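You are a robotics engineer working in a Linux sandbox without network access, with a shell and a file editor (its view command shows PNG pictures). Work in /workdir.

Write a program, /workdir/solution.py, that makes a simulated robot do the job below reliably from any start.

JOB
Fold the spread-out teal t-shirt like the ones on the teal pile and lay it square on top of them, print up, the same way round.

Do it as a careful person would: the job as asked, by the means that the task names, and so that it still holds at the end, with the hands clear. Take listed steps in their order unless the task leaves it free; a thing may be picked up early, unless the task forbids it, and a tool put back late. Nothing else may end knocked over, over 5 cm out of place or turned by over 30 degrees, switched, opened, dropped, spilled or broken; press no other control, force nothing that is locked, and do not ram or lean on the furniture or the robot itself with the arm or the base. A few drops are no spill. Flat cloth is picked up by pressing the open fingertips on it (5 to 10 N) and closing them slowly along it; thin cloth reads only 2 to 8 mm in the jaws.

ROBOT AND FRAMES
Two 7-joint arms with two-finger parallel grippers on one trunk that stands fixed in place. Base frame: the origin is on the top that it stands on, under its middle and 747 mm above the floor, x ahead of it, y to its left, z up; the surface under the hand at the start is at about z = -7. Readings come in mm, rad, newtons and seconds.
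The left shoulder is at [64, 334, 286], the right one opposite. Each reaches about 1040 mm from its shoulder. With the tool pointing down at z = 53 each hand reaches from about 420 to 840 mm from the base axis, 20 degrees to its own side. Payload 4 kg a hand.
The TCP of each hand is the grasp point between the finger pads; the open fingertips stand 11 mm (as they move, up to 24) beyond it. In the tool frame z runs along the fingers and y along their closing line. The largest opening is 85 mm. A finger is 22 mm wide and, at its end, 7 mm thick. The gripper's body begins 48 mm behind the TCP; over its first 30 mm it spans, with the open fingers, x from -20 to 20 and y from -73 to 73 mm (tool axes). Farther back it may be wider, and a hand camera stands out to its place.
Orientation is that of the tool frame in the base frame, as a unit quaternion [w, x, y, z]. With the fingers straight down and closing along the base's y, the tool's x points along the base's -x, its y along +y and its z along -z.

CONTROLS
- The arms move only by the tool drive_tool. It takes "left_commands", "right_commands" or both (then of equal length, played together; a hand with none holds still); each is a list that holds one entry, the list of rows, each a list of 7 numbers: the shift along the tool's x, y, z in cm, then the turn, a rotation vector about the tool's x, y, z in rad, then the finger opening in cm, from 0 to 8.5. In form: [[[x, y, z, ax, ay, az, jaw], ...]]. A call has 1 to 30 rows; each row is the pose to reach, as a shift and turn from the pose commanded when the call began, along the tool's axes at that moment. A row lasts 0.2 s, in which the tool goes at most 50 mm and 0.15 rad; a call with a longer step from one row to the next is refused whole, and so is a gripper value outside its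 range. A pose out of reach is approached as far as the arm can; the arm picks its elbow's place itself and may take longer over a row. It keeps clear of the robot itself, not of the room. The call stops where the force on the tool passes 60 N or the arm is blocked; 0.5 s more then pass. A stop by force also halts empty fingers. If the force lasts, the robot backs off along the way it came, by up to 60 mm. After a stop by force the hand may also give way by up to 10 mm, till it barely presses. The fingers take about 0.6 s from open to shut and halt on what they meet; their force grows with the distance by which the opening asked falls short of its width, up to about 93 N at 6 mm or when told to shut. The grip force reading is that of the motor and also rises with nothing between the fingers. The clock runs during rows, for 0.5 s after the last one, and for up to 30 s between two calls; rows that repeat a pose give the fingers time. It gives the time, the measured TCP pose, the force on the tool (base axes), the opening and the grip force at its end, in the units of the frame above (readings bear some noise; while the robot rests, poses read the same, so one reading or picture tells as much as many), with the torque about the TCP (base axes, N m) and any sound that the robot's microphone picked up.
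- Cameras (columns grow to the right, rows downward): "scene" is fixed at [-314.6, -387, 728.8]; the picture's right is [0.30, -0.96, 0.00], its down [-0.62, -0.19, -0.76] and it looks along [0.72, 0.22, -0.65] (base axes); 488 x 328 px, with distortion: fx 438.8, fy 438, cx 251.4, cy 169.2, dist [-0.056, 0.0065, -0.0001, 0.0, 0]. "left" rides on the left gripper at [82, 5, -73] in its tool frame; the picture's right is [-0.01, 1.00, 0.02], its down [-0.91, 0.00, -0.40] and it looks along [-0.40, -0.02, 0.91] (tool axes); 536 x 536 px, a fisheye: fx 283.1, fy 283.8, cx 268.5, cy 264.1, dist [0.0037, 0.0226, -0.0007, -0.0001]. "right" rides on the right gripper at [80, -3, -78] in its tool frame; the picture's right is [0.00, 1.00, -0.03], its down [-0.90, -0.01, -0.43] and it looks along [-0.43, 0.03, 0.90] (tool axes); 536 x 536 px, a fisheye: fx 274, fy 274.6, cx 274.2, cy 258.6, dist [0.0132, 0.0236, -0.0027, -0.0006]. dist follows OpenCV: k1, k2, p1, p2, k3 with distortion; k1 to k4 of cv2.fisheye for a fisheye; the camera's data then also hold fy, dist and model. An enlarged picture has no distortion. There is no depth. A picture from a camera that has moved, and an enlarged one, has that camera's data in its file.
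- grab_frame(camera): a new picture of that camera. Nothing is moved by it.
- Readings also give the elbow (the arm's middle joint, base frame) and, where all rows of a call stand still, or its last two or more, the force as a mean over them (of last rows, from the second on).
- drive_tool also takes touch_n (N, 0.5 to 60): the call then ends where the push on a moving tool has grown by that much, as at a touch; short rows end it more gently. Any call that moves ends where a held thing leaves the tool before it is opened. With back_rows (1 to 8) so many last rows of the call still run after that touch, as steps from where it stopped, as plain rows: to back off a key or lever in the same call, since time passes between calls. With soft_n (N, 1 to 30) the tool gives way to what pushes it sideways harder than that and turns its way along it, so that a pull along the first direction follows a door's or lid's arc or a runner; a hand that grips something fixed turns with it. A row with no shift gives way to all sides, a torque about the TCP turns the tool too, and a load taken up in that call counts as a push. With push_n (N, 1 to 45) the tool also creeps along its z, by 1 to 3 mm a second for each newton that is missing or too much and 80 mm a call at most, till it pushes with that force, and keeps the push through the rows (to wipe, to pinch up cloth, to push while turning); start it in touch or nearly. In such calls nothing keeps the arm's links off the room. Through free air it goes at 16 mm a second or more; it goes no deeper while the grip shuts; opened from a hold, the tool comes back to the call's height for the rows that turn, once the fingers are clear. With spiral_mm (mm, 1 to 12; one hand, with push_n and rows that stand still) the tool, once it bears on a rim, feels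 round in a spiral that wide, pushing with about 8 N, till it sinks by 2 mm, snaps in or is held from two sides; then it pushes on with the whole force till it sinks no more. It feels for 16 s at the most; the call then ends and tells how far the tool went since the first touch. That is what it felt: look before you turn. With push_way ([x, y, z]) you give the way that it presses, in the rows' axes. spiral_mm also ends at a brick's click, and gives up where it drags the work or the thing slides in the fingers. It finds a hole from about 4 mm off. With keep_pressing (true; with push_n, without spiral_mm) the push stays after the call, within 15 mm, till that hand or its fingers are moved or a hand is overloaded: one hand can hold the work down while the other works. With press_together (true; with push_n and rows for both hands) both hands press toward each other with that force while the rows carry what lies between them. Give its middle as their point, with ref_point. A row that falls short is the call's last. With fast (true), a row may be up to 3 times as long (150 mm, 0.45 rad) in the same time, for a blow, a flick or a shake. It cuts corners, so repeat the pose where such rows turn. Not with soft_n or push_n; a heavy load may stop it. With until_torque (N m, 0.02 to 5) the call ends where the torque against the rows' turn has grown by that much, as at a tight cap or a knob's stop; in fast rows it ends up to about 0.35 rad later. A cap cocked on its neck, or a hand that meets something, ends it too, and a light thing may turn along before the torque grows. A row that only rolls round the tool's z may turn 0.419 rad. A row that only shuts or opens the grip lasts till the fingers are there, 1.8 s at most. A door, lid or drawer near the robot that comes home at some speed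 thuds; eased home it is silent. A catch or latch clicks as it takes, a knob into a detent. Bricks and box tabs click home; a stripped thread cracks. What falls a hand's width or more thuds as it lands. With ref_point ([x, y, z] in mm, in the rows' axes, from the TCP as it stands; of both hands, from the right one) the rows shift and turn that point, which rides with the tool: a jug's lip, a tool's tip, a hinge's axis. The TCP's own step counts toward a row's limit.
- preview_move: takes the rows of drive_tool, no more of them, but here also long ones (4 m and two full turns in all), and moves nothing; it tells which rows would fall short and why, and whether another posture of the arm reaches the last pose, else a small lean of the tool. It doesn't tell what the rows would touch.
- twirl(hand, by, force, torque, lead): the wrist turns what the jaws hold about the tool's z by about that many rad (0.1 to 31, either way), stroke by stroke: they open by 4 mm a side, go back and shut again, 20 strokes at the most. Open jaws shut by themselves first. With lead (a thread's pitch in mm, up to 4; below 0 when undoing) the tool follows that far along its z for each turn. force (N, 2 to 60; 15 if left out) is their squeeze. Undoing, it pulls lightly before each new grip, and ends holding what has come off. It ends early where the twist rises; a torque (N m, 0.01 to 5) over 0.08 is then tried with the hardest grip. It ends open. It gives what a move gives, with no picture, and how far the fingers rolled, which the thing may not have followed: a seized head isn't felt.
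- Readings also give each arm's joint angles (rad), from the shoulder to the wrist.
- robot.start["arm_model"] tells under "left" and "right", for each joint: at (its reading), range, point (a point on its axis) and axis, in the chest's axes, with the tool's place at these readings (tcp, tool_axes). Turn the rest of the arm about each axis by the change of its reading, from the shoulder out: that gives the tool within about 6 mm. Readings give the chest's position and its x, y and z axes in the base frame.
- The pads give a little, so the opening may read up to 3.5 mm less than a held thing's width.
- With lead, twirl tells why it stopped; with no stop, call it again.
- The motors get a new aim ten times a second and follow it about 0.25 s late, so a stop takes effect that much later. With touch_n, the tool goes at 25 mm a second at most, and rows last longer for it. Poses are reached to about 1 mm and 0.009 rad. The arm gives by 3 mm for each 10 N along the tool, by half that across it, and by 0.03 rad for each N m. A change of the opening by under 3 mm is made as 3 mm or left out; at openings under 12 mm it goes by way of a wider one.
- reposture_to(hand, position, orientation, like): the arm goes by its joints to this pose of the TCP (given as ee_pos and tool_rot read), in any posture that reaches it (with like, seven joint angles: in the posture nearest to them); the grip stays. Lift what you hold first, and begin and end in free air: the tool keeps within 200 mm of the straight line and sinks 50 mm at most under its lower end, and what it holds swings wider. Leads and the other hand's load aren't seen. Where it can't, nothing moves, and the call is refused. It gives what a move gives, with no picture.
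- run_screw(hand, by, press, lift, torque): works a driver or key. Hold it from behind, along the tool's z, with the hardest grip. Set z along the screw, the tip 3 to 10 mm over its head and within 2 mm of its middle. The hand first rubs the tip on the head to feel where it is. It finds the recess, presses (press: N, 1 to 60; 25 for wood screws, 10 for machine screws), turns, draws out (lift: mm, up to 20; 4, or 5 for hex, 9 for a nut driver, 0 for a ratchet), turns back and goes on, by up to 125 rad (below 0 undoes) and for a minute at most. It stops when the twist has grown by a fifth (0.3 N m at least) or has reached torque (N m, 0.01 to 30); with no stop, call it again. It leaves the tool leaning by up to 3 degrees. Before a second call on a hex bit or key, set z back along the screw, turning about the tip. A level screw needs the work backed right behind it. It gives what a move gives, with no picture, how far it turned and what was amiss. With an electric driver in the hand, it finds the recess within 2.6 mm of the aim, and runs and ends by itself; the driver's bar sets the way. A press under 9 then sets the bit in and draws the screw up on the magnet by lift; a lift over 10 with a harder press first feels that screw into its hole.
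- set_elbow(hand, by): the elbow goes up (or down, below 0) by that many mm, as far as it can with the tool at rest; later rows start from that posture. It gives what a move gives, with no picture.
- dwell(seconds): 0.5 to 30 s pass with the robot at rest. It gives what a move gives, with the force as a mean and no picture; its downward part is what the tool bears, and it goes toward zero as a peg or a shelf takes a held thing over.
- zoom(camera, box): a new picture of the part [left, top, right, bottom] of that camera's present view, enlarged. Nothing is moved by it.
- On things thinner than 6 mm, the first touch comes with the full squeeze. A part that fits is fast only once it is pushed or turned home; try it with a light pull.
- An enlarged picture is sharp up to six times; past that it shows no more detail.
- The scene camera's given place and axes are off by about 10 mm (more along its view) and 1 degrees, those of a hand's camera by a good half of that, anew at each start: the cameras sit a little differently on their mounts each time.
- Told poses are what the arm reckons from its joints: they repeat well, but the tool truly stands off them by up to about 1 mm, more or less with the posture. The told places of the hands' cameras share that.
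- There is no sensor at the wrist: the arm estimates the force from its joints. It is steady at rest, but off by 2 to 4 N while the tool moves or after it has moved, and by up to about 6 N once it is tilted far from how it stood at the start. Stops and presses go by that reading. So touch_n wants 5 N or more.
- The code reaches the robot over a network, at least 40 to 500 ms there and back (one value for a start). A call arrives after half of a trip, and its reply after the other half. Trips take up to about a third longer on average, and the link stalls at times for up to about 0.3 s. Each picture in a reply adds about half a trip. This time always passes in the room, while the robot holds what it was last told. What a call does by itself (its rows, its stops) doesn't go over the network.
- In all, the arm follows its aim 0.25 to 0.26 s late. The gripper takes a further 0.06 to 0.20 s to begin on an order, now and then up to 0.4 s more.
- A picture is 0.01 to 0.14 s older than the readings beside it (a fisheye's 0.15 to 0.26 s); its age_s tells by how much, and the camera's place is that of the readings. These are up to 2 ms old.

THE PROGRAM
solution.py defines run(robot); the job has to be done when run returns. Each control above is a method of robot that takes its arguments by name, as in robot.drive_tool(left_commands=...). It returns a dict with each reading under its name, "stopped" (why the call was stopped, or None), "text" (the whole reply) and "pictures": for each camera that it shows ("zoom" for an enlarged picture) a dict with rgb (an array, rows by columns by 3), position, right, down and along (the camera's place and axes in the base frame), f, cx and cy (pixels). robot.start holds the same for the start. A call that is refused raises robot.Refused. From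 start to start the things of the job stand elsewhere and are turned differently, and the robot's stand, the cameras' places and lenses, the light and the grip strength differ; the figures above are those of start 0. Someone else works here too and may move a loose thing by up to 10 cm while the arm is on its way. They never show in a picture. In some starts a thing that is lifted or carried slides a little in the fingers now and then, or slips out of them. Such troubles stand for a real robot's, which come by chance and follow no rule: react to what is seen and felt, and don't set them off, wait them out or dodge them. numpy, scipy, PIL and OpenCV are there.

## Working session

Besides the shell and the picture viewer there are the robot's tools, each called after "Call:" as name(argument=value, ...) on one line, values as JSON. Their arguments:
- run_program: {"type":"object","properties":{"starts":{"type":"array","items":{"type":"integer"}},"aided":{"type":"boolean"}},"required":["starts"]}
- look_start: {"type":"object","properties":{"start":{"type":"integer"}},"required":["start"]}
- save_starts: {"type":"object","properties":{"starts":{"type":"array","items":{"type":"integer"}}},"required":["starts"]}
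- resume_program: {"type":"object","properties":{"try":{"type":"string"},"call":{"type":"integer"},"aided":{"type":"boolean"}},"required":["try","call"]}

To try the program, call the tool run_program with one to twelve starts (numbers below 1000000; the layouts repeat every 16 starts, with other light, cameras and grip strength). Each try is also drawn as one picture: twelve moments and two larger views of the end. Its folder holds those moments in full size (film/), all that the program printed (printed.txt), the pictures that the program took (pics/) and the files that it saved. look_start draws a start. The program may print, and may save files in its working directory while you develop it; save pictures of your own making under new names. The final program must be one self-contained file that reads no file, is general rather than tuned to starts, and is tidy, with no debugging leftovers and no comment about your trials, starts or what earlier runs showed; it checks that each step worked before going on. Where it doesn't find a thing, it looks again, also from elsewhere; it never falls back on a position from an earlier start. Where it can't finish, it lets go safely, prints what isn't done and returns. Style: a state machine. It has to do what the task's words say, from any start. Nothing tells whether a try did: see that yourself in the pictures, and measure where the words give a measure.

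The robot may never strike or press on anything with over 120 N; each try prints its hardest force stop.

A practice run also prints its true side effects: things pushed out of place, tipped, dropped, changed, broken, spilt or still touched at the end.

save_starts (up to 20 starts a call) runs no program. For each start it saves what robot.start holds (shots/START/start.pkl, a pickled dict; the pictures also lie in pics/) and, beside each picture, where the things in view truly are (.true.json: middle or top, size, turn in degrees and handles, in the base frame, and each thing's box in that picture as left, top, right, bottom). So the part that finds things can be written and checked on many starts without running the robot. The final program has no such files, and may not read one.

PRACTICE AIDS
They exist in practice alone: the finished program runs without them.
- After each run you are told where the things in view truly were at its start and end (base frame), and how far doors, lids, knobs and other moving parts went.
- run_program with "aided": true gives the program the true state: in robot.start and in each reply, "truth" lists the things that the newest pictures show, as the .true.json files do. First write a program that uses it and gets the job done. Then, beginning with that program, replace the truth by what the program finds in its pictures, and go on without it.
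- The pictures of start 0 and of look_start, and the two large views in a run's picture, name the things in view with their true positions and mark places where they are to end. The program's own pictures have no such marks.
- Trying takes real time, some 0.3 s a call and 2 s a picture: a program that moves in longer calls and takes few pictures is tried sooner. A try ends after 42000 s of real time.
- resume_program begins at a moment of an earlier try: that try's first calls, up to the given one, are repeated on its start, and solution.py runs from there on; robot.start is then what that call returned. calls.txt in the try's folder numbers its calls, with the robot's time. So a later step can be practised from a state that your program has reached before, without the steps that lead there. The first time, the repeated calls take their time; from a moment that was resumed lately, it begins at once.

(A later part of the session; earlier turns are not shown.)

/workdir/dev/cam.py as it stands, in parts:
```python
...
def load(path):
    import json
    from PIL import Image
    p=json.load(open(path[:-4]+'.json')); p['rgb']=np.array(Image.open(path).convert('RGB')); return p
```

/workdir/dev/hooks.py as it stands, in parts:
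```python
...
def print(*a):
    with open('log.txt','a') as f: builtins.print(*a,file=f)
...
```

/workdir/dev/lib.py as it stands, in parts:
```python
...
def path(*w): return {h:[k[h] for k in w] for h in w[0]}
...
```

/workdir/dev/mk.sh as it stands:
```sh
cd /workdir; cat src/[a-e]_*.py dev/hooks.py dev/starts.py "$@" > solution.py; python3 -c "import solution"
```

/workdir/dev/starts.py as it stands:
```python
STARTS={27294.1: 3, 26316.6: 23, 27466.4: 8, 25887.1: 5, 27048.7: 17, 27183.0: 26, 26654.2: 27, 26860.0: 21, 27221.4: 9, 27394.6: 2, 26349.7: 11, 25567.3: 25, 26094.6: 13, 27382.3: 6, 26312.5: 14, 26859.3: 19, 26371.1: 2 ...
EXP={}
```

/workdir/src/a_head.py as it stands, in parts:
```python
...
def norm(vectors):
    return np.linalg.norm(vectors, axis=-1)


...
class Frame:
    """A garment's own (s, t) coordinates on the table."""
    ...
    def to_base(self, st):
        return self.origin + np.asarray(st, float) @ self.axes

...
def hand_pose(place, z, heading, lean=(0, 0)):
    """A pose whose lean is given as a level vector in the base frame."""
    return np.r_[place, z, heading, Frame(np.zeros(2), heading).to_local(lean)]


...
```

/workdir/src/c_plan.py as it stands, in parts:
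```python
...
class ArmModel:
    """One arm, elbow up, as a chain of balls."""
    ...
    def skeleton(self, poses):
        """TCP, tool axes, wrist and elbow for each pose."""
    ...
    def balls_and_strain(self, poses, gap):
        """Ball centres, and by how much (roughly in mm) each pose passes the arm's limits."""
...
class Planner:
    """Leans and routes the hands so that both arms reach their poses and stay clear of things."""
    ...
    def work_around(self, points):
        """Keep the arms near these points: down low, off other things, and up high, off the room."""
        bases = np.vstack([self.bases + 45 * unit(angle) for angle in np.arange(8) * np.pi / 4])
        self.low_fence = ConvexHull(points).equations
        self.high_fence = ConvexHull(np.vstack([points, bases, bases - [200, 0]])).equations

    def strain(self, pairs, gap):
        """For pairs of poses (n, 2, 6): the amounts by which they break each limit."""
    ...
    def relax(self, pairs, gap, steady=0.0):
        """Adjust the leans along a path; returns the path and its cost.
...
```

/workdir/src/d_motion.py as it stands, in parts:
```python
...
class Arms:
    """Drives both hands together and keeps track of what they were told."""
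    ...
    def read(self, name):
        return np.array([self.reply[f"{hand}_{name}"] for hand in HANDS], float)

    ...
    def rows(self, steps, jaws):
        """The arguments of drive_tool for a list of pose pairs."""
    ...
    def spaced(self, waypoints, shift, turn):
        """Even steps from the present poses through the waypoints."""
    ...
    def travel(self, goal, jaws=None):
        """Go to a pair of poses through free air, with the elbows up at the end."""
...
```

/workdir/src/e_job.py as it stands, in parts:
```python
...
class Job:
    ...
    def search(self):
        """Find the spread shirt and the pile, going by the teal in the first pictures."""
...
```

```bash
cd /workdir && cat dev/fake.py; cat dev/sheet.py; sed -n '/== stack/,$p' runs/015_start5/log.txt | cut -c1-260; sed -n '/== stack/,$p' runs/015_start10/log.txt | cut -c1-260 | head -20
```

```text
"""offline dry run of the motion plans of all layouts"""
import sys;sys.path.insert(0,'dev')
import io,contextlib
with contextlib.redirect_stdout(io.StringIO()): from v1 import things
import pickle,time,glob
exec(''.join(open(f).read() for f in sorted(glob.glob('src/[a-e]_*.py'))))
np.set_printoptions(precision=2,suppress=True,linewidth=220)
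names=['near','far','roll','bend','own','mast','fence','astray','low']; names=['L'+n for n in names]+['R'+n for n in names]+['arms']
def rep(Pl,p,gap):
    s=Pl.strain(p,gap); return ' '.join(f"{names[i]}@{s[:,i].argmax()}:{s[:,i].max():.0f}" for i in range(len(names)) if s[:,i].max()>2.5)
class R:
    Refused=KeyError
    def dwell(s,**k): return s.start
class Stop(Exception): pass
real=print
def print(*a): 
    if a[0]=='PLAN': real('  plan',a[1][:2] if len(a[1])>2 else np.array(a[1]),a[3],end=' ')
def travel(self,goal,jaws=None):
    goal=np.array(goal)
    for arm, pose in zip(self.planner.arms, goal):
        outward = arm.azimuth(pose)[0]; pose[3] = outward + wrap(pose[3] - outward)
    t=time.time(); r=self.planner.route(self.poses,goal); real(f'[{len(self.spaced(r,46,.145))} {time.time()-t:.1f}s {rep(self.planner,r,15)}]',end=''); self.poses=goal
Arms.travel=travel; Arms.can_follow=lambda *a:True; Job.snap=lambda *a:None
def th(self,path):
    real(' path:',rep(self.planner,path,10),'lean',path[1,:,4],path[-2,:,4:].ravel(),end=' '); self.arms.poses=path[-1]; F.origin=F.origin+(path[-2]-path[1])[0,:2]*(len(path)<10); raise Stop
Job.take_hold=th
for s in map(int,sys.argv[1:]):
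    T=things(s); sh=[t for t in T if t['name']=='teal t-shirt'][0]; pl=sorted([t for t in T if t['name'].startswith('folded')],key=lambda t:-t['centre'][2])[0]
    c=np.array(sh['own_corners'])[:,:2]; O=(c[0]+c[1])/2; a=bearing(np.array(sh['neck'][:2])-O); F=Frame(O,a)
    PF=Frame(np.array(pl['centre'][:2]),np.radians(pl['yaw']+90))
    r=R(); r.start=pickle.load(open(f'shots/{s}/start.pkl','rb')); J=Job(r); J.table=0.; J.scale=np.array([.977,.977])
    J.pile=Pile(PF,np.array([173,160.]),None,None,34.); J.sighting=(None,Patch(F.to_base(SHIRT*.977),0,0,0)); J.fence_in(F.to_base(SHIRT*.977),PF.to_base([(i*125,j*115) for i in (1,-1) for j in (1,-1)])); J.shirt_at=F.to_base([190,0])
    class S: pass
    S.frame=F; S.hem=0; S.collar=351; S.stations=Shirt.STATIONS; S.reach=lambda k:np.full(16,65.); S.scale=J.scale; J.shirt=S
    real('\nstart',s,end=' '); 
    try:
      J.look(F.to_base([180,0]),340); J.look(PF.origin,250); J.look(F.to_base([180,0]),340); real()
      for J.open_sides,f in (([1,-1],J.fold_side),([1 if s==10 else -1],J.fold_side),([],J.stack)):
        try: J.fence_in(F.to_base(SHIRT*[.98,.8])); f()
        except Stop: J.look(*((F.to_base([180,0]),340) if J.open_sides else (PF.origin,250))); real()
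    except Trouble as e: real('TROUBLE',e)
import sys,glob,cv2,numpy as np
W=int(sys.argv[1]); cells=[]
for d in sys.argv[2:]:
    fs=(sorted(glob.glob(d+'/tv*_g.png'))[-1:] or [d+'/x'])+[d+'/end.png',d+'/side.png']
    ims=[]
    for f in fs:
        im=cv2.imread(f) if glob.glob(f) else np.zeros((520,520,3),'u1')
        if 'tv' in f: im=im[70:-70,70:-70]
        im=cv2.resize(im,(W,W),interpolation=cv2.INTER_AREA); im=np.clip(im*(120/np.median(im[W*2//5:W*3//5,W*2//5:W*3//5,1]+1e-3)),0,255).astype('u1')
        if not ims: cv2.putText(im,d[5:],(4,14),0,.5,(0,0,255),2)
        ims.append(im)
    cells.append(np.hstack(ims))
if len(cells)%2: cells.append(0*cells[0])
cv2.imwrite('pics/m.png',np.vstack([np.hstack(cells[i:i+2]) for i in range(0,len(cells),2)]))
== stack after call 60
PLAN (3.141592653589793, 0) 0 3.3 [[218.61, -82.74, 0.2, 2.55, 0.21, 0.0], [300.91, -138.47, 0.2, -0.6, 0.03, -0.0]] [[0.24, -0.24], [0.04, 0.03]]
#61 follow<travel t124.2 r444 [275,144,282] Fz2.4 w35.9 g0.0 q[1.7,-0.0,0.9,2.0,0.1,1.2,1.0] | [286,-232,281] Fz1.0 w36.3 g0.1 q[0.8,-0.1,0.4,2.1,0.0,1.2,-0.9]
#62 follow<travel t128.7 r447 [215,-80,111] Fz0.9 w35.9 g0.0 q[1.6,0.5,0.5,2.0,-0.3,0.6,2.8] | [302,-139,112] Fz0.3 w36.3 g0.0 q[0.8,0.3,0.3,2.2,-0.3,0.6,-0.9]
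#63 raise_elbows<travel t130.0 r447 [216,-80,112] Fz0.8 w35.9 g0.1 q[1.5,0.5,0.3,2.0,-0.1,0.6,2.6] | [302,-139,113] Fz0.3 w36.3 g0.1 q[0.8,0.3,0.3,2.2,-0.3,0.6,-0.9]
   !! left hand out of reach, approached as far as the arm can: row 1
PREVIEW every row is in reach
#65 follow<take_hold t131.2 r451 [212,-78,34] Fz2.2 w35.9 g0.0 q[1.5,0.7,0.3,2.1,-0.1,0.3,2.5] | [302,-139,35] Fz-0.9 w36.3 g0.1 q[0.8,0.6,0.2,2.3,-0.4,0.3,-0.8]
#66 press<take_hold t133.2 r471 [213,-78,28] Fz2.7 w35.9 g0.1 q[1.5,0.7,0.3,2.1,-0.1,0.3,2.5] | [302,-139,26] Fz6.6 w36.3 g0.3 q[0.8,0.6,0.2,2.3,-0.4,0.3,-0.8]
#67 press<take_hold t135.2 r493 [214,-79,27] Fz7.5 w35.9 g1.0 q[1.5,0.7,0.3,2.1,-0.1,0.2,2.5] | [302,-139,26] Fz6.5 w36.3 g0.9 q[0.8,0.6,0.2,2.3,-0.4,0.3,-0.8]
   TRUTH [[166.0, -244.0, 5.0], [170.0, -247.0, 1.0], [256.0, 12.0, 1.0], [350.0, -52.0, 4.0]] [356.0, 26.0, 1.0] 21.0 [266.0, -99.0, 6.0] 0.46
   TPILE [417.0, -434.0, 30.0] -49.0
MOVED False
#69 follow<pinch t141.2 r591 [214,-80,28] Fz8.9 w6.1 g16.0 q[1.5,0.7,0.3,2.1,-0.1,0.2,2.5] | [302,-139,27] Fz10.0 w3.6 g52.9 q[0.8,0.6,0.2,2.3,-0.4,0.3,-0.8]
#70 follow<stack t143.8 r634 [210,-77,228] Fz0.0 w4.4 g57.0 q[2.3,0.3,1.0,2.1,0.3,0.5,2.2] | [307,-143,230] Fz-0.2 w3.6 g53.0 q[0.5,0.2,0.2,1.9,-0.3,1.2,-0.8]
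   TRUTH [[253.0, -137.0, 66.0], [266.0, -120.0, 64.0], [228.0, -104.0, 95.0], [305.0, -129.0, 126.0]] [281.0, -88.0, 59.0] 227.0 [265.0, -109.0, 145.0] 0.11
   TPILE [417.0, -434.0, 30.0] -49.0
#72 follow<stack t147.6 r706 [448,-325,244] Fz-0.9 w4.4 g57.4 q[1.3,0.9,0.4,0.9,0.0,1.0,2.9] | [528,-410,245] Fz0.1 w3.6 g51.7 q[-0.1,0.6,0.4,1.3,-0.4,1.6,-0.3]
   TRUTH [[470.0, -393.0, 81.0], [490.0, -379.0, 78.0], [459.0, -353.0, 110.0], [529.0, -396.0, 140.0]] [510.0, -348.0, 74.0] 243.0 [494.0, -368.0, 160.0] 0.12
   TPILE [417.0, -434.0, 30.0] -49.0
PILEFLAME [(array([-1.246,  2.575]), np.float64(0.012337176041491205))]
#74 follow<stack t151.5 r782 [332,-437,80] Fz0.6 w4.4 g56.5 q[1.2,1.3,0.1,0.4,-0.3,1.2,2.8] | [399,-519,81] Fz0.9 w3.6 g51.8 q[-0.2,0.6,0.4,2.0,-0.3,0.7,0.0]
#75 follow<let_go t158.6 r851 [330,-437,150] Fz-0.8 w25.2 g0.1 q[1.2,1.2,0.1,0.3,-0.2,1.2,2.8] | [399,-519,151] Fz-0.7 w25.6 g0.1 q[-0.1,0.4,0.5,1.9,-0.2,0.9,-0.1]
== verify after call 75
#76 follow<travel t163.7 r854 [210,176,362] Fz0.2 w25.2 g0.1 q[1.4,-0.3,0.4,1.9,0.1,1.5,1.6] | [394,-403,275] Fz-0.5 w25.6 g0.1 q[0.2,0.1,0.5,1.8,-0.1,1.2,-0.7]
#77 raise_elbows<travel t164.6 r854 [210,176,362] Fz0.2 w25.2 g0.0 q[1.4,-0.3,0.4,1.9,0.1,1.5,1.6] | [394,-403,275] Fz-0.6 w25.6 g0.1 q[0.2,0.1,0.5,1.8,-0.1,1.2,-0.7]
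   !! left hand out of reach, approached as far as the arm can: row 1
   TRUTH [[442.0, -409.0, 55.0], [467.0, -410.0, 47.0], [400.0, -406.0, 50.0], [464.0, -462.0, 56.0]] [480.0, -384.0, 41.0] 78.0 [411.0, -446.0, 56.0] 0.25
   TPILE [417.0, -434.0, 30.0] -49.0
   TRUTH [[442.0, -409.0, 55.0], [467.0, -410.0, 47.0], [400.0, -406.0, 50.0], [464.0, -462.0, 56.0]] [480.0, -384.0, 41.0] 78.0 [411.0, -446.0, 56.0] 0.25
   TPILE [417.0, -434.0, 30.0] -49.0
#81 follow<travel t172.8 r860 [306,-183,98] Fz0.3 w25.2 g0.0 q[1.6,0.7,0.6,2.2,-2.6,0.6,2.4] | [394,-403,325] Fz-1.4 w25.6 g0.0 q[0.2,0.1,0.5,1.7,-0.0,1.3,-0.7]
#82 follow<travel t175.2 r862 [297,-238,61] Fz0.1 w25.2 g0.0 q[1.8,1.0,0.7,2.1,-3.0,0.6,2.4] | [394,-402,333] Fz-0.8 w25.6 g0.1 q[0.2,0.1,0.5,1.7,-0.0,1.4,-0.7]
   !! left hand out of reach, approached as far as the arm can: row 5 (row 5: the arm would meet the robot's body; short by 17.0 mm and 0.052 rad)
#83 raise_elbows<travel t176.0 r862 [297,-238,61] Fz-0.2 w25.2 g0.0 q[1.8,1.0,0.7,2.1,-3.0,0.6,2.4] | [394,-402,333] Fz-0.8 w25.6 g0.1 q[0.2,0.1,0.5,1.7,-0.0,1.4,-0.7]
   !! left hand out of reach, approached as far as the arm can: row 1
#84 raise_elbows<travel t176.9 r863 [297,-238,61] Fz-0.5 w25.2 g0.0 q[1.8,1.0,0.7,2.1,-3.0,0.6,2.4] | [394,-402,333] Fz-0.8 w25.6 g0.0 q[0.2,0.1,0.5,1.7,-0.0,1.4,-0.7]
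   !! right hand out of reach, approached as far as the arm can: row 1
#85 follow<travel t177.9 r863 [297,-238,61] Fz-0.2 w25.2 g0.0 q[1.8,1.0,0.7,2.1,-3.0,0.6,2.4] | [394,-403,334] Fz-1.3 w25.6 g0.0 q[0.2,0.1,0.5,1.7,-0.0,1.4,-0.7]
   !! left hand out of reach, approached as far as the arm can: row 2 (row 2: the arm would meet the robot's body; short by 4.0 mm and 0.017 rad)
#86 raise_elbows<travel t178.8 r864 [297,-238,61] Fz-0.2 w25.2 g0.0 q[1.8,1.0,0.7,2.1,-3.0,0.6,2.4] | [394,-403,334] Fz-1.2 w25.6 g0.1 q[0.2,0.1,0.5,1.7,-0.0,1.4,-0.7]
   !! left hand out of reach, approached as far as the arm can: row 1
#87 raise_elbows<travel t179.7 r864 [297,-238,61] Fz-0.2 w25.2 g0.1 q[1.8,1.0,0.7,2.1,-3.0,0.6,2.4] | [394,-403,334] Fz-1.2 w25.6 g0.1 q[0.2,0.1,0.5,1.7,-0.0,1.4,-0.7]
   !! right hand out of reach, approached as far as the arm can: row 1
#88 reposture<travel t188.6 r869 [292,-267,74] Fz0.6 w25.2 g0.1 q[1.7,0.9,0.5,2.0,-0.5,-0.5,-0.3] | [394,-403,334] Fz-1.2 w25.6 g0.1 q[0.2,0.1,0.5,1.7,-0.0,1.4,-0.7]
#89 follow<travel t189.4 r870 [293,-268,44] Fz-0.2 w25.2 g0.1 q[1.7,1.0,0.4,2.0,-0.5,-0.6,-0.3] | [394,-402,335] Fz-1.9 w25.6 g0.1 q[0.2,0.1,0.5,1.7,-0.0,1.4,-0.7]
#90 raise_elbows<travel t190.9 r870 [293,-268,44] Fz0.0 w25.2 g0.0 q[1.6,1.0,0.2,2.0,-0.6,-0.7,-0.0] | [394,-402,335] Fz-1.9 w25.6 g0.2 q[0.2,0.1,0.5,1.7,-0.0,1.4,-0.7]
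   !! left hand out of reach, approached as far as the arm can: row 1
   TRUTH [[442.0, -409.0, 55.0], [467.0, -410.0, 47.0], [400.0, -406.0, 50.0], [464.0, -462.0, 56.0]] [480.0, -384.0, 41.0] 78.0 [411.0, -446.0, 56.0] 0.25
   TPILE [417.0, -434.0, 30.0] -49.0
== stack after call 65
PLAN (3.141592653589793, 3.141592653589793) 0 9.2 [[281.31, 210.79, -4.32, 1.29, 0.48, 0.0], [253.48, 115.6, -4.32, 1.29, -0.05, 0.0]] [[0.53, -0.5], [0.05, 0.42]]
#66 follow<travel t156.4 r484 [283,218,107] Fz-2.8 w43.9 g0.0 q[0.1,0.3,0.0,2.4,-0.7,0.6,-0.7] | [252,110,106] Fz0.3 w44.5 g0.0 q[1.2,0.5,0.1,1.9,-0.1,0.5,0.3]
PREVIEW right hand would fall short: row 10, 11, 12, 13 (row 10: joint 4 at its end (1 is at the shoulder); short by 96.0 mm and 0.803 rad; another posture of the arm reaches the last pose)
PLAN (3.141592653589793, 3.141592653589793) 1 15.4 [[281.31, 210.79, -4.32, 1.29, 0.47, 0.0], [253.48, 115.6, -4.32, 1.29, -0.15, 0.0]] [[0.42, -0.63], [0.02, 0.43]]
#68 follow<travel t161.4 r487 [283,218,107] Fz-4.4 w43.9 g0.0 q[0.1,0.3,0.0,2.4,-0.7,0.6,-0.7] | [251,109,107] Fz1.0 w44.5 g0.0 q[1.2,0.5,0.0,2.0,-0.2,0.4,0.3]
PREVIEW right hand would fall short: row 10, 11, 12, 13 (row 10: joint 4 at its end (1 is at the shoulder); short by 104.0 mm and 0.96 rad; another posture of the arm reaches the last pose)
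PLAN (3.141592653589793, 3.141592653589793) 2 24.1 [[281.31, 210.79, -4.32, 1.29, 0.47, 0.0], [253.48, 115.6, -4.32, 1.29, -0.22, 0.0]] [[0.32, -0.73], [-0.02, 0.44]]
#70 follow<travel t166.7 r490 [283,219,106] Fz-0.2 w43.9 g0.0 q[0.1,0.3,0.1,2.4,-0.7,0.6,-0.6] | [251,108,107] Fz0.8 w44.5 g0.0 q[1.1,0.5,0.0,2.1,-0.2,0.3,0.3]
PREVIEW right hand would fall short: row 10, 11, 12, 13 (row 10: joint 4 at its end (1 is at the shoulder); short by 104.0 mm and 0.977 rad; another posture of the arm reaches the last pose)
PLAN (3.141592653589793, 0) 0 31.2 [[281.31, 210.79, -4.32, 1.29, 0.33, -0.0], [253.48, 115.6, -4.32, -1.86, -0.17, 0.0]] [[0.42, -0.49], [-0.32, -0.07]]
#72 follow<travel t174.1 r495 [281,224,144] Fz-1.7 w43.9 g0.1 q[0.3,0.1,0.1,2.4,-0.3,0.7,-1.2] | [293,53,144] Fz-0.8 w44.7 g0.2 q[1.5,0.7,0.9,1.6,-0.6,1.3,-1.8]
#73 follow<travel t177.4 r497 [282,215,108] Fz-2.2 w43.9 g0.1 q[0.3,0.3,0.1,2.4,-0.4,0.5,-1.1] | [260,112,107] Fz-0.3 w44.5 g0.1 q[1.5,0.8,0.9,1.7,-1.0,1.2,-2.1]
#74 raise_elbows<travel t179.7 r498 [282,215,108] Fz-2.2 w43.9 g0.1 q[0.3,0.3,0.1,2.4,-0.4,0.5,-1.1] | [260,112,107] Fz-0.9 w44.7 g0.0 q[1.2,0.7,0.4,1.7,-0.7,1.0,-2.3]
   !! right hand out of reach, approached as far as the arm can: row 1
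PREVIEW right hand would fall short: row 10, 13 (row 10: joint 4, 7 at its end (1 is at the shoulder); short by 32.0 mm and 0.175 rad; another posture of the arm reaches the last pose)
PLAN (0, 0) 0 31.5 [[281.31, 210.79, -4.32, -1.86, -0.54, 0.0], [253.48, 115.6, -4.32, -1.86, -0.05, 0.0]] [[-0.53, 0.5], [-0.31, -0.08]]
#76 follow<travel t187.2 r503 [279,244,243] Fz-2.8 w43.9 g0.1 q[0.3,-0.0,0.1,2.1,-0.2,1.1,1.6] | [248,-28,143] Fz-0.6 w44.5 g0.0 q[1.2,0.4,0.5,2.1,-0.6,0.8,-2.2]
#77 follow<travel t189.5 r504 [284,218,107] Fz-2.4 w43.9 g0.1 q[0.2,0.3,0.1,2.4,-0.7,0.6,2.4] | [258,110,107] Fz0.4 w44.5 g0.1 q[1.2,0.6,0.4,1.8,-0.7,0.9,-2.3]
#78 raise_elbows<travel t191.1 r505 [284,218,107] Fz-2.4 w43.9 g0.1 q[0.2,0.3,0.1,2.4,-0.7,0.6,2.4] | [259,110,107] Fz-0.6 w44.7 g0.0 q[1.1,0.6,0.2,1.8,-0.6,0.8,-2.4]
```

```bash
cd /workdir; cat runs/*/log.txt runs/*/printed.txt 2>/dev/null | grep -oE "row [0-9]+: [^;]*;" | sed -E 's/row [0-9]+: //' | sort | uniq -c; cat runs/*/log.txt | grep '!!' | sed -E 's/[0-9.]+/N/g; s/(N, )+//g' | cut -c1-150 | sort | uniq -c | sort -rn | head -20; python3 - <<'E'
import pickle,numpy as np
s=pickle.load(open('shots/4/start.pkl','rb'))
for k,v in s['arm_model']['right'].items(): print(k,np.round(v,3).tolist())
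E
ls runs/015_start4/film runs/015_start4/pics | head -60
```

```text
      7 joint 4 at its end (1 is at the shoulder);
      1 joint 4, 7 at its end (1 is at the shoulder);
      1 joint 6, 7 at its end (1 is at the shoulder);
      2 joint 7 at its end (1 is at the shoulder);
     18 the arm would meet the other arm;
     11 the arm would meet the robot's body;
    110    !! right hand out of reach, approached as far as the arm can: row N
     97    !! left hand out of reach, approached as far as the arm can: row N
      2    !! left hand out of reach, approached as far as the arm can: row N (row N: the arm would meet the robot's body; short by N mm and N rad)
at [-0.536, 0.454, 0.229, 1.476, -0.106, 1.226, -2.363]
range [[-3.054, 3.054], [-2.199, 2.199], [-3.054, 3.054], [0.035, 2.531], [-3.054, 3.054], [-2.042, 2.042], [-3.054, 3.054]]
point [[60.0, -330.0, -128.3], [57.3, -334.6, 0.0], [133.4, -387.2, 189.1], [217.1, -429.7, 377.5], [360.9, -562.6, 305.9], [432.0, -632.5, 269.9], [431.8, -632.2, 102.4]]
axis [[0.0, 0.0, 1.0], [0.51, 0.86, 0.0], [-0.377, 0.224, -0.898], [0.673, 0.733, -0.1], [-0.67, 0.66, 0.34], [0.702, 0.712, -0.0], [0.002, -0.001, 1.0]]
runs/015_start4/film:
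00_0s.png
01_13s.png
02_25s.png
03_31s.png
04_51s.png
05_66s.png
06_82s.png
07_96s.png
08_110s.png
09_116s.png
10_130s.png
11_145s.png

runs/015_start4/pics:
000_left.json
000_left.png
000_right.json
000_right.png
000_scene.json
000_scene.png
004_right.json
004_right.png
008_right.json
008_right.png
013_right.json
013_right.png
017_right.json
017_right.png
022_right.json
022_right.png
028_right.json
028_right.png
033_right.json
033_right.png
037_right.json
037_right.png
042_right.json
042_right.png
052_right.json
052_right.png
062_right.json
062_right.png
069_right.json
069_right.png
079_right.json
079_right.pngTraceback (most recent call last):
  File "<stdin>", line 3, in <module>
    return _wrapfunc(a, 'round', decimals=decimals, out=out)
    return _wrapit(obj, method, *args, **kwds)
    result = getattr(arr, method)(*args, **kwds)
numpy._core._exceptions._UFuncOutputCastingError: Cannot cast ufunc 'multiply' output from dtype('float64') to dtype('bool') with casting rule 'same_kind'
```

View /workdir/runs/015_start10/film.png

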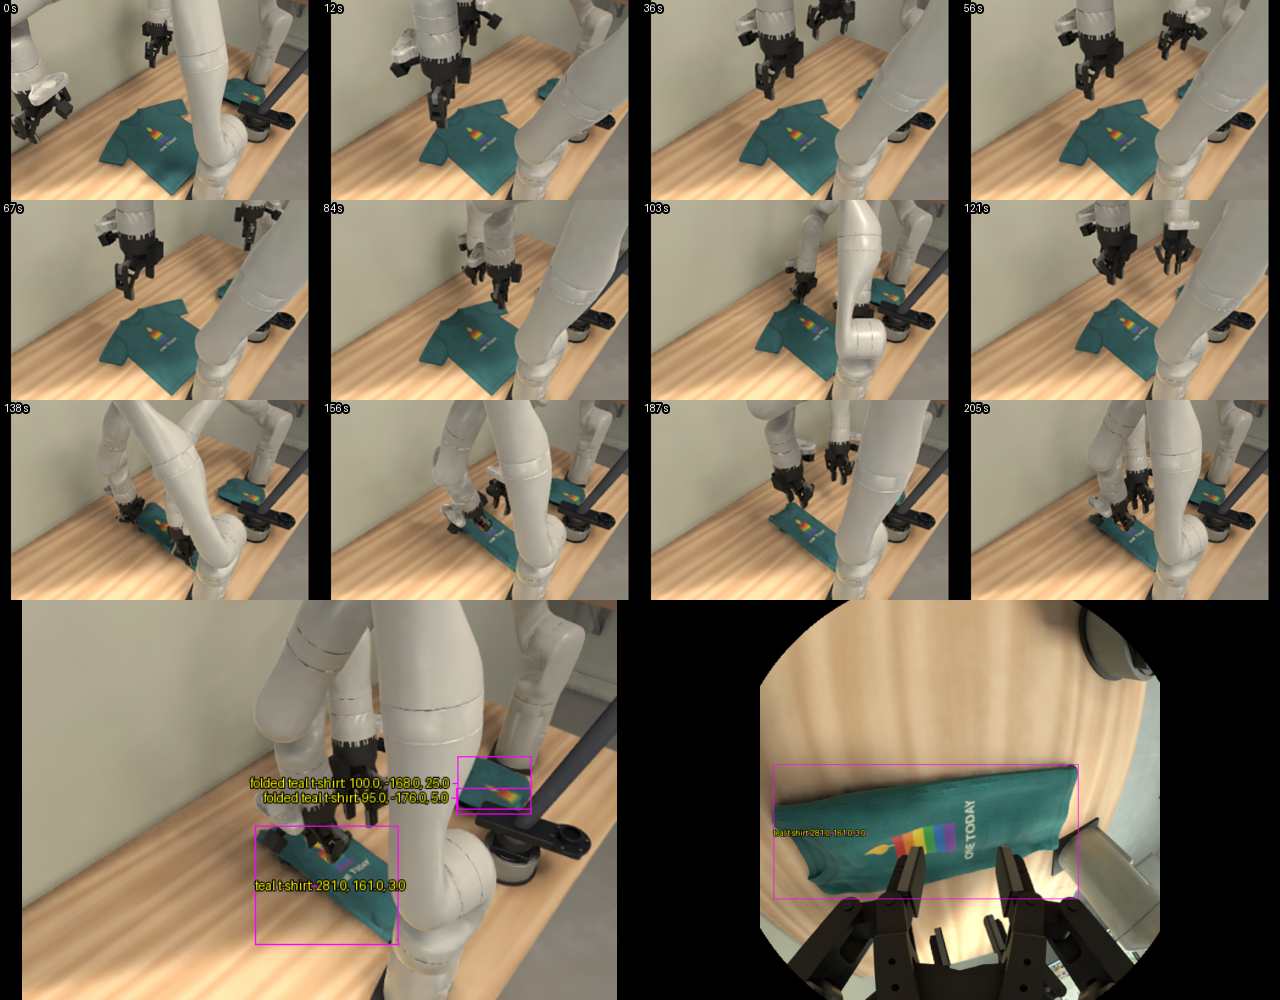

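```bash
cd /workdir && cat > dev/probe.py <<'E'

def run(robot):
    import pickle
    n=STARTS.get(round(robot.start['pictures']['left']['f']+robot.start['pictures']['right']['cx']*7+robot.start['pictures']['right']['cy']*91,1))
    lay=n%16
    PF={4:Frame(np.array([110.,-519]),np.radians(-8)),10:Frame(np.array([100.,-168]),np.radians(-12))}[lay]
    shirt={4:[(123,52),(18,-196),(238,-369),(400,17)],10:[(156,378),(83,119),(322,-26),(435,376)]}[lay]
    A=Arms(robot); Pl=A.planner
    Pl.work_around(np.vstack([shirt,PF.to_base([(i*140,j*130) for i in (1,-1) for j in (1,-1)])]))
    rng=np.random.default_rng(n); out=[]
    def pair(s,z,turns,leans):
        f,l=PF.axes
        return np.array([hand_pose(PF.to_base([s,k*54]),z,PF.heading-np.pi/2+turn,le[0]*f+le[1]*l) for k,turn,le in zip((1,-1),turns,leans)])
    opts={4:[(0,0),(0,np.pi)],20:[(np.pi,0),(0,0)],10:[(np.pi,np.pi),(np.pi,0)],26:[(0,0),(np.pi,np.pi)]}[n]
    for turns in opts:
        try:
            g=Pl.relax([pair(110,230,turns,[(.3,.35),(0.1,-.05)])],22)[0][0]
            A.travel(g,jaws=0.)
        except Exception as e:
            builtins.print('skip',turns,repr(e)); continue
        L=rng.uniform([[-.2,0],[-.7,-.5]],[[1.1,.9],[1.1,.6]],(6000,2,2)); S=rng.choice([-68,-68,-40,20],6000)
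        ends=np.array([pair(s,{-68:58,-40:85,20:140}[s],turns,l) for s,l in zip(S,L)])
        st=Pl.strain(ends,10).max(1)
        idx=np.argsort(st+rng.uniform(0,25,len(st)))[:260]
        for i in idx:
            steps=A.spaced([pair(90,190,turns,L[i]),ends[i]],1000.,3.)
            try: t=robot.preview_move(**A.rows(steps,A.jaws))['text']
            except robot.Refused as e: t='REFUSED'+str(e)
            out.append((turns,S[i],L[i],steps,t))
        builtins.print(turns,sum('short by' not in o[-1] for o in out[-260:]))
    pickle.dump(out,open('probe.pkl','wb'))
E
sh dev/mk.sh dev/probe.py
```

```text
(no output)
```

Call:
run_program(starts=[4,20,10,26], aided=true)

```text
start 4: the program ran to its end; ended at 106 s after 526 calls; force stops 0; side effects: none; picture: runs/016_start4/film.png
truly, at the start (base frame, mm): teal t-shirt middle [238.0, -142.0, 1.0], its own corners (two of the hem, then the upper outer ends) [[123.0, 52.0, 0.0], [18.0, -196.0, 3.0], [238.0, -369.0, 1.0], [400.0, 17.0, 1.0]], the middle of its top edge [387.0, -205.0, 0.0], 100% lying open; large beaker middle [371.0, -687.0, 47.0], turned 26.0 degrees; folded teal t-shirt middle [110.0, -519.0, 28.0], turned -98.0 degrees; folded teal t-shirt middle [105.0, -527.0, 8.0], turned -101.0 degrees
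truly, at the end (base frame, mm): teal t-shirt middle [238.0, -142.0, 1.0], its own corners (two of the hem, then the upper outer ends) [[123.0, 52.0, 0.0], [18.0, -196.0, 3.0], [238.0, -369.0, 1.0], [400.0, 17.0, 1.0]], the middle of its top edge [387.0, -205.0, 0.0], 100% lying open; folded teal t-shirt middle [110.0, -519.0, 28.0], turned -98.0 degrees; folded teal t-shirt middle [105.0, -527.0, 8.0], turned -101.0 degrees; large beaker middle [371.0, -687.0, 47.0], turned 26.0 degrees
(0, 0) 94
(0, 3.141592653589793) 76

start 20: the program ran to its end; ended at 58 s after 526 calls; force stops 0; side effects: none; picture: runs/016_start20/film.png
truly, at the start (base frame, mm): teal t-shirt middle [238.0, -142.0, 1.0], its own corners (two of the hem, then the upper outer ends) [[123.0, 52.0, 0.0], [18.0, -196.0, 3.0], [238.0, -369.0, 1.0], [400.0, 17.0, 1.0]], the middle of its top edge [387.0, -205.0, 0.0], 100% lying open; large beaker middle [371.0, -687.0, 47.0], turned 26.0 degrees; folded teal t-shirt middle [110.0, -519.0, 28.0], turned -98.0 degrees; folded teal t-shirt middle [105.0, -527.0, 8.0], turned -101.0 degrees
truly, at the end (base frame, mm): teal t-shirt middle [238.0, -142.0, 1.0], its own corners (two of the hem, then the upper outer ends) [[123.0, 52.0, 0.0], [18.0, -196.0, 3.0], [238.0, -369.0, 1.0], [400.0, 17.0, 1.0]], the middle of its top edge [387.0, -205.0, 0.0], 100% lying open; folded teal t-shirt middle [110.0, -519.0, 28.0], turned -98.0 degrees; folded teal t-shirt middle [105.0, -527.0, 8.0], turned -101.0 degrees; large beaker middle [371.0, -687.0, 47.0], turned 26.0 degrees
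(3.141592653589793, 0) 99
(0, 0) 97

start 10: the program ran to its end; ended at 250 s after 525 calls; force stops 0; side effects: none; picture: runs/016_start10/film.png
truly, at the start (base frame, mm): teal t-shirt middle [294.0, 199.0, -3.0], its own corners (two of the hem, then the upper outer ends) [[156.0, 378.0, -3.0], [83.0, 119.0, -1.0], [322.0, -26.0, -2.0], [435.0, 376.0, -2.0]], the middle of its top edge [449.0, 155.0, -3.0], 100% lying open; folded teal t-shirt middle [100.0, -168.0, 25.0], turned -102.0 degrees; folded teal t-shirt middle [95.0, -176.0, 5.0], turned -105.0 degrees
truly, at the end (base frame, mm): teal t-shirt middle [294.0, 199.0, -3.0], its own corners (two of the hem, then the upper outer ends) [[156.0, 378.0, -3.0], [83.0, 119.0, -1.0], [322.0, -26.0, -2.0], [435.0, 376.0, -2.0]], the middle of its top edge [449.0, 155.0, -3.0], 100% lying open; folded teal t-shirt middle [100.0, -168.0, 25.0], turned -102.0 degrees; folded teal t-shirt middle [95.0, -176.0, 5.0], turned -105.0 degrees
(3.141592653589793, 3.141592653589793) 206
(3.141592653589793, 0) 145

start 26: the program ran to its end; ended at 138 s after 526 calls; force stops 0; side effects: none; picture: runs/016_start26/film.png
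truly, at the start (base frame, mm): teal t-shirt middle [294.0, 199.0, -3.0], its own corners (two of the hem, then the upper outer ends) [[156.0, 378.0, -3.0], [83.0, 119.0, -1.0], [322.0, -26.0, -2.0], [435.0, 376.0, -2.0]], the middle of its top edge [449.0, 155.0, -3.0], 100% lying open; folded teal t-shirt middle [100.0, -168.0, 25.0], turned -102.0 degrees
truly, at the end (base frame, mm): teal t-shirt middle [294.0, 199.0, -3.0], its own corners (two of the hem, then the upper outer ends) [[156.0, 378.0, -3.0], [83.0, 119.0, -1.0], [322.0, -26.0, -2.0], [435.0, 376.0, -2.0]], the middle of its top edge [449.0, 155.0, -3.0], 100% lying open; folded teal t-shirt middle [100.0, -168.0, 25.0], turned -102.0 degrees; folded teal t-shirt middle [95.0, -176.0, 5.0], turned -105.0 degrees
(0, 0) 151
(3.141592653589793, 3.141592653589793) 205
```

```bash
cd /workdir && cat > dev/pr.py <<'E'
import pickle,glob,re,sys,collections
exec(''.join(open(f).read() for f in sorted(glob.glob('src/[a-e]_*.py'))))
np.set_printoptions(precision=2,suppress=True,linewidth=220)
Pl=Planner(pickle.load(open('shots/4/start.pkl','rb')))
D=[]
for n in (4,20,10,26):
    for turns,s,L,steps,t in pickle.load(open(f'runs/016_start{n}/probe.pkl','rb')):
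        why=[(h,int(r),w[:32]) for h,r,w in re.findall(r'(left|right) hand would fall short: [^(]*\(row (\d+): ([^;]*);',t)]
        D.append((n%16,turns,s,L,steps,why,t))
def gaps(pair):
    B=[a.balls_and_strain(p[None],0)[0][0] for a,p in zip(Pl.arms,pair)]; R=ArmModel.RADII
    G=norm(B[0][:,None]-B[1])-R[:,None]-R
    M=[norm(b[:17,None]-Pl.MAST[:,:3])-R[:17,None]-Pl.MAST[:,3] for b in B]
    O=[norm(b[:9,None]-b[-13:])-R[:9,None]-R[-13:] for b in B]
    return G,M,O
if __name__=='__main__':
    print(collections.Counter((d[0],tuple((h,w) for h,r,w in d[5])) for d in D).most_common())
    for lay in (4,10):
      for key in ('ok',"robot's",'other'):
        rows=[]
        for d in D:
            if d[0]!=lay: continue
            if key=='ok':
                if d[5]: continue
                pair=d[4][-1]
            else:
                if not d[5] or key not in min(d[5],key=lambda w:w[1])[2]: continue
                pair=d[4][min(w[1] for w in d[5])-1]
            G,M,O=gaps(pair)
            rows.append((G[:,-6:].min(),G[:-6,:-6].min(),M[0].min(),M[1].min(),O[1].min(),np.unravel_index(G.argmin(),G.shape)))
        if rows:
            print(lay,key,len(rows)); print(np.percentile([r[:5] for r in rows],[0,5,25,50,75,95,100],axis=0).T.round())
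            print(collections.Counter(tuple(map(int,r[5])) for r in rows).most_common(8))
E
python3 dev/pr.py
```

```text
[((10, ()), 707), ((4, (('left', 'joint 4 at its end (1 is at the '),)), 478), ((4, ()), 366), ((10, (('right', "the arm would meet the robot's b"),)), 203), ((4, (('left', "the arm would meet the robot's b"),)), 147), ((10, (('right', 'joint 4 at its end (1 is at the '),)), 97), ((4, (('left', 'the arm would meet the other arm'),)), 26), ((4, (('left', 'joint 4 at its end (1 is at the '), ('right', 'joint 4 at its end (1 is at the '))), 11), ((10, (('left', 'the arm would meet the other arm'), ('right', "the arm would meet the robot's b"))), 8), ((10, (('right', 'joint 7 at its end (1 is at the '),)), 8), ((10, (('right', 'the arm would meet the other arm'),)), 8), ((4, (('right', 'joint 4 at its end (1 is at the '),)), 4), ((10, (('left', 'the arm would meet the other arm'),)), 4), ((4, (('left', 'joint 4 at its end (1 is at the '), ('right', 'joint 1, 4 at its end (1 is at t'))), 3), ((4, (('left', 'the arm is stretched'),)), 2), ((10, (('left', 'joint 4, 5 at its end (1 is at t'),)), 2), ((10, (('right', 'joint 4, 7 at its end (1 is at t'),)), 2), ((4, (('right', "the arm would meet the robot's b"),)), 1), ((4, (('right', 'joint 4, 7 at its end (1 is at t'),)), 1), ((4, (('left', "the arm would meet the robot's b"), ('right', 'joint 4 at its end (1 is at the '))), 1), ((10, (('left', 'joint 4, 5 at its end (1 is at t'), ('right', "the arm would meet the robot's b"))), 1)]
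4 ok 366
[[ -8.   5.  19.  32.  40.  55.  67.]
 [-16.  -5.  11.  29.  53.  82.  95.]
 [103. 114. 128. 140. 157. 177. 187.]
 [241. 270. 316. 355. 388. 425. 467.]
 [ 63.  82. 106. 130. 153. 173. 184.]]
[((7, 24), 79), ((3, 26), 48), ((1, 25), 38), ((3, 3), 34), ((3, 7), 28), ((9, 22), 27), ((1, 26), 27), ((8, 23), 20)]
4 robot's 149
[[-23. -17.  -8.  -1.   7.  16.  49.]
 [-16. -10.   5.  26.  43.  68.  88.]
 [107. 118. 126. 132. 140. 150. 162.]
 [309. 345. 388. 420. 456. 490. 519.]
 [ 61.  68.  95. 117. 142. 169. 180.]]
[((6, 26), 39), ((6, 27), 30), ((7, 25), 21), ((7, 26), 19), ((3, 3), 18), ((1, 27), 7), ((3, 27), 6), ((9, 23), 3)]
4 other 26
[[-19. -15.  -9.  -5.   1.   7.   9.]
 [-23. -19. -14.  -8.  -3.   5.  11.]
 [ 92.  97. 101. 107. 113. 119. 121.]
 [261. 286. 357. 374. 396. 463. 486.]
 [ 72.  91.  99. 114. 141. 164. 168.]]
[((8, 23), 6), ((7, 24), 5), ((9, 22), 5), ((4, 24), 3), ((8, 24), 2), ((4, 23), 1), ((3, 5), 1), ((5, 24), 1)]
10 ok 707
[[ 61.  94. 154. 167. 170. 173. 176.]
 [-23. -18. -10.   1.  17.  54.  88.]
 [-18.  -8.  15.  59.  88. 114. 120.]
 [-23.  -7.  32.  95. 149. 188. 198.]
 [-17.  -7.  13.  42.  58.  66.  72.]]
[((2, 3), 252), ((1, 3), 125), ((3, 7), 72), ((9, 10), 50), ((1, 6), 48), ((3, 6), 35), ((2, 6), 32), ((6, 3), 22)]
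10 robot's 205
[[ 62.  93. 141. 164. 178. 190. 193.]
 [-13.  -3.  28.  49.  70.  84.  89.]
 [-18.  -3.  39. 164. 189. 194. 197.]
 [-16.  -2.  26.  72. 110. 136. 196.]
 [-57. -39. -30. -21.  16.  36.  58.]]
[((3, 2), 62), ((2, 6), 61), ((2, 2), 19), ((3, 6), 15), ((2, 3), 12), ((0, 0), 11), ((9, 9), 8), ((3, 7), 7)]
10 other 18
[[ 69.  90. 110. 130. 160. 169. 171.]
 [-33. -29. -14.  -3.  15.  50.  66.]
 [ -4.  -2.  51. 147. 171. 182. 192.]
 [ -9.  -4.  14. 219. 234. 245. 247.]
 [-14.   8.  21.  64.  85.  93.  93.]]
[((2, 6), 5), ((9, 10), 2), ((10, 13), 2), ((3, 6), 2), ((5, 8), 2), ((2, 3), 1), ((1, 6), 1), ((3, 1), 1)]
```

```bash
cd /workdir && cat > dev/pr2.py <<'E'
import sys; sys.path.insert(0,'dev')
from pr import *
def span(k,p): a=Pl.arms[k]; return norm(a.skeleton(p)[2]-a.shoulder)
a=Pl.arms[0]; print(a.upper+a.fore,a.nearest)
ok=[span(0,d[4][:,0]).max() for d in D if d[0]==4 and not d[5]]
bad=[span(0,d[4][d[5][0][1]-1,0])[0] for d in D if d[0]==4 and d[5] and d[5][0][0]=='left' and 'joint 4' in d[5][0][2]]
print('far ok',np.percentile(ok,[50,90,99,100]),'bad',np.percentile(bad,[0,1,10,50]))
ok=[span(1,d[4][:,1]).min() for d in D if not d[5]]
bad=[span(1,d[4][d[5][0][1]-1,1])[0] for d in D if d[5] and d[5][0][0]=='right' and 'joint 4' in d[5][0][2]]
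print('near ok',np.percentile(ok,[0,1,10,50]),'bad',np.percentile(bad,[10,50,90,99,100]))
print('layout 4, s=-68')
for turns in sorted({d[1] for d in D if d[0]==4}):
  print(turns)
  for d in sorted([d for d in D if d[0]==4 and d[1]==turns and d[2]==-68 and not any('joint' in w[2] for w in d[5])],key=lambda d:d[3][0,0])[::3]:
    G,M,O=gaps(d[4][-1]); print('  ',d[3].ravel(),'col',G[:,-6:].min().round(),np.unravel_index(G[:,-6:].argmin(),(30,6))[0],'arm',G[:,:-6].min().round(),span(0,d[4][-1,0]).round(),d[6][30:130])
E
python3 dev/pr2.py | cut -c1-190 | awk 'NR<5 || NR%2==0' | head -70
```

```text
735.1572534345557 243.24843673059289
far ok [688.01 730.82 739.25 740.53] bad [740.69 742.3  748.44 777.29]
near ok [232.24 237.18 246.25 284.2 ] bad [213.24 230.06 243.18 261.42 266.47]
layout 4, s=-68
   [ 0.49  0.54  0.47 -0.18] col -10.0 7 arm 6.0 [651.] w 2 (row 2: the arm would meet the robot's body; short by 40.0 mm and 0.0 rad; no clear posture reac
   [ 0.57  0.66  0.41 -0.02] col -12.0 7 arm 37.0 [623.] w 2 (row 2: the arm would meet the robot's body; short by 46.0 mm and 0.0 rad; no clear posture reac
   [ 0.63  0.67  0.36 -0.25] col -7.0 6 arm 52.0 [628.] w 2 (row 2: the arm would meet the robot's body; short by 41.0 mm and 0.0 rad; no clear posture reac
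   [ 0.72  0.76  0.55 -0.05] col -11.0 6 arm 60.0 [610.] w 2 (row 2: the arm would meet the robot's body; short by 46.0 mm and 0.0 rad; no clear posture reac
(0, 3.141592653589793)
   [ 0.57  0.58 -0.33 -0.09] col -3.0 7 arm 36.0 [649.] w 2 (row 2: the arm would meet the robot's body; short by 37.0 mm and 0.0 rad; no clear posture reac
   [0.63 0.66 0.76 0.1 ] col -6.0 6 arm -12.0 [631.] w 2 (row 2: the arm would meet the robot's body; short by 42.0 mm and 0.0 rad; no clear posture reac
   [0.7  0.77 0.87 0.05] col -13.0 6 arm -7.0 [605.] w 2 (row 2: the arm would meet the robot's body; short by 50.0 mm and 0.0 rad; no clear posture reac
   [ 0.78  0.64 -0.49 -0.11] col 4.0 6 arm 57.0 [650.] w 2 (row 2: the arm would meet the robot's body; short by 30.0 mm and 0.0 rad; no clear posture reac
```

```bash
cd /workdir && cat > dev/pr2.py <<'E'
import sys; sys.path.insert(0,'dev')
from pr import *
def span(k,p): a=Pl.arms[k]; return norm(a.skeleton(p)[2]-a.shoulder)
print('ok rows')
for d in D:
    if d[0]==4 and d[2]<0 and not d[5]:
        G,M,O=gaps(d[4][-1]); 
        if d[2]==-68 or G[:,-6:].min()<12: print('  ',np.round(d[1]),d[2],d[3].ravel(),'col',G[:11,-6:].min(1).round().astype(int))
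print('stop places')
n=0
for d in D:
    if d[0]==4 and len(d[5])==1 and 'body' in d[5][0][2] and d[5][0][1]==2:
        sh=float(re.search(r'short by ([\d.]+)',d[6])[1]); a,b=d[4][-2],d[4][-1]
        p=b+(a-b)*sh/norm((a-b)[0,:3]); p[1]=b[1]
        G,M,O=gaps(p); n+=1
        if n%8==0: print('  ',np.round(d[1]),d[2],d[3][0],sh,'col',G[:11,-6:].min(1).round().astype(int),'end',gaps(b)[0][:11,-6:].min().round())
print('layout 10: right meets body with own gap>10')
n=0
for d in D:
    if d[0]==10 and len(d[5])==1 and 'body' in d[5][0][2]:
        r=d[5][0][1]; G,M,O=gaps(d[4][r-1])
        if min(M[1].min(),O[1].min())>5:
            n+=1
            way=[min(gaps(d[4][0]+(d[4][-1]-d[4][0])*u)[2][1].min(),99) for u in np.linspace(0,1,6)]
            if n%4==0: print('  ',np.round(d[1]),d[2],d[3].ravel(),r,M[1].min().round(),np.round(way),span(1,d[4][:,1]).round(),d[6][-90:-50])
print('layout 10 ok at the end')
for d in sorted([d for d in D if d[0]==10 and d[2]==-68 and not d[5]],key=lambda d:norm(d[3].ravel()))[:14]:
    G,M,O=gaps(d[4][-1]); print('  ',np.round(d[1]),d[3].ravel(),G.min().round(),M[0].min().round(),M[1].min().round(),O[1].min().round(),span(1,d[4][:,1]).round())
E
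python3 dev/pr2.py | cut -c1-190
```

```text
ok rows
stop places
layout 10: right meets body with own gap>10
layout 10 ok at the end
   [0 0] [ 0.29  0.22 -0.16  0.37] -13.0 20.0 -18.0 32.0 [318. 271.]
   [3. 3.] [ 0.06  0.28 -0.51  0.13] -21.0 -9.0 33.0 64.0 [256. 279.]
   [3. 3.] [-0.06  0.52  0.07  0.32] -15.0 -15.0 31.0 62.0 [330. 238.]
   [3. 0.] [ 0.43  0.19 -0.07  0.42] 9.0 19.0 -3.0 28.0 [332. 272.]
   [3. 3.] [ 0.29  0.48 -0.22  0.18] -15.0 0.0 22.0 58.0 [284. 238.]
   [3. 3.] [ 0.02  0.55 -0.25  0.25] -13.0 -11.0 -1.0 63.0 [292. 255.]
   [3. 3.] [0.01 0.54 0.02 0.37] -10.0 -11.0 25.0 66.0 [332. 253.]
   [3. 3.] [ 0.2   0.56 -0.22  0.25] -16.0 -7.0 2.0 63.0 [295. 251.]
   [3. 3.] [ 0.53  0.01 -0.39  0.22] -15.0 37.0 -1.0 66.0 [278. 272.]
   [3. 3.] [ 0.11  0.57 -0.05  0.37] -17.0 -10.0 10.0 67.0 [327. 260.]
   [3. 0.] [0.44 0.31 0.02 0.44] -5.0 12.0 20.0 22.0 [342. 270.]
   [3. 3.] [0.15 0.55 0.15 0.38] -10.0 -8.0 28.0 66.0 [346. 250.]
   [3. 0.] [0.56 0.13 0.08 0.41] 1.0 31.0 39.0 15.0 [344. 261.]
   [3. 0.] [0.06 0.13 0.54 0.44] -0.0 -2.0 104.0 2.0 [393. 274.]
```

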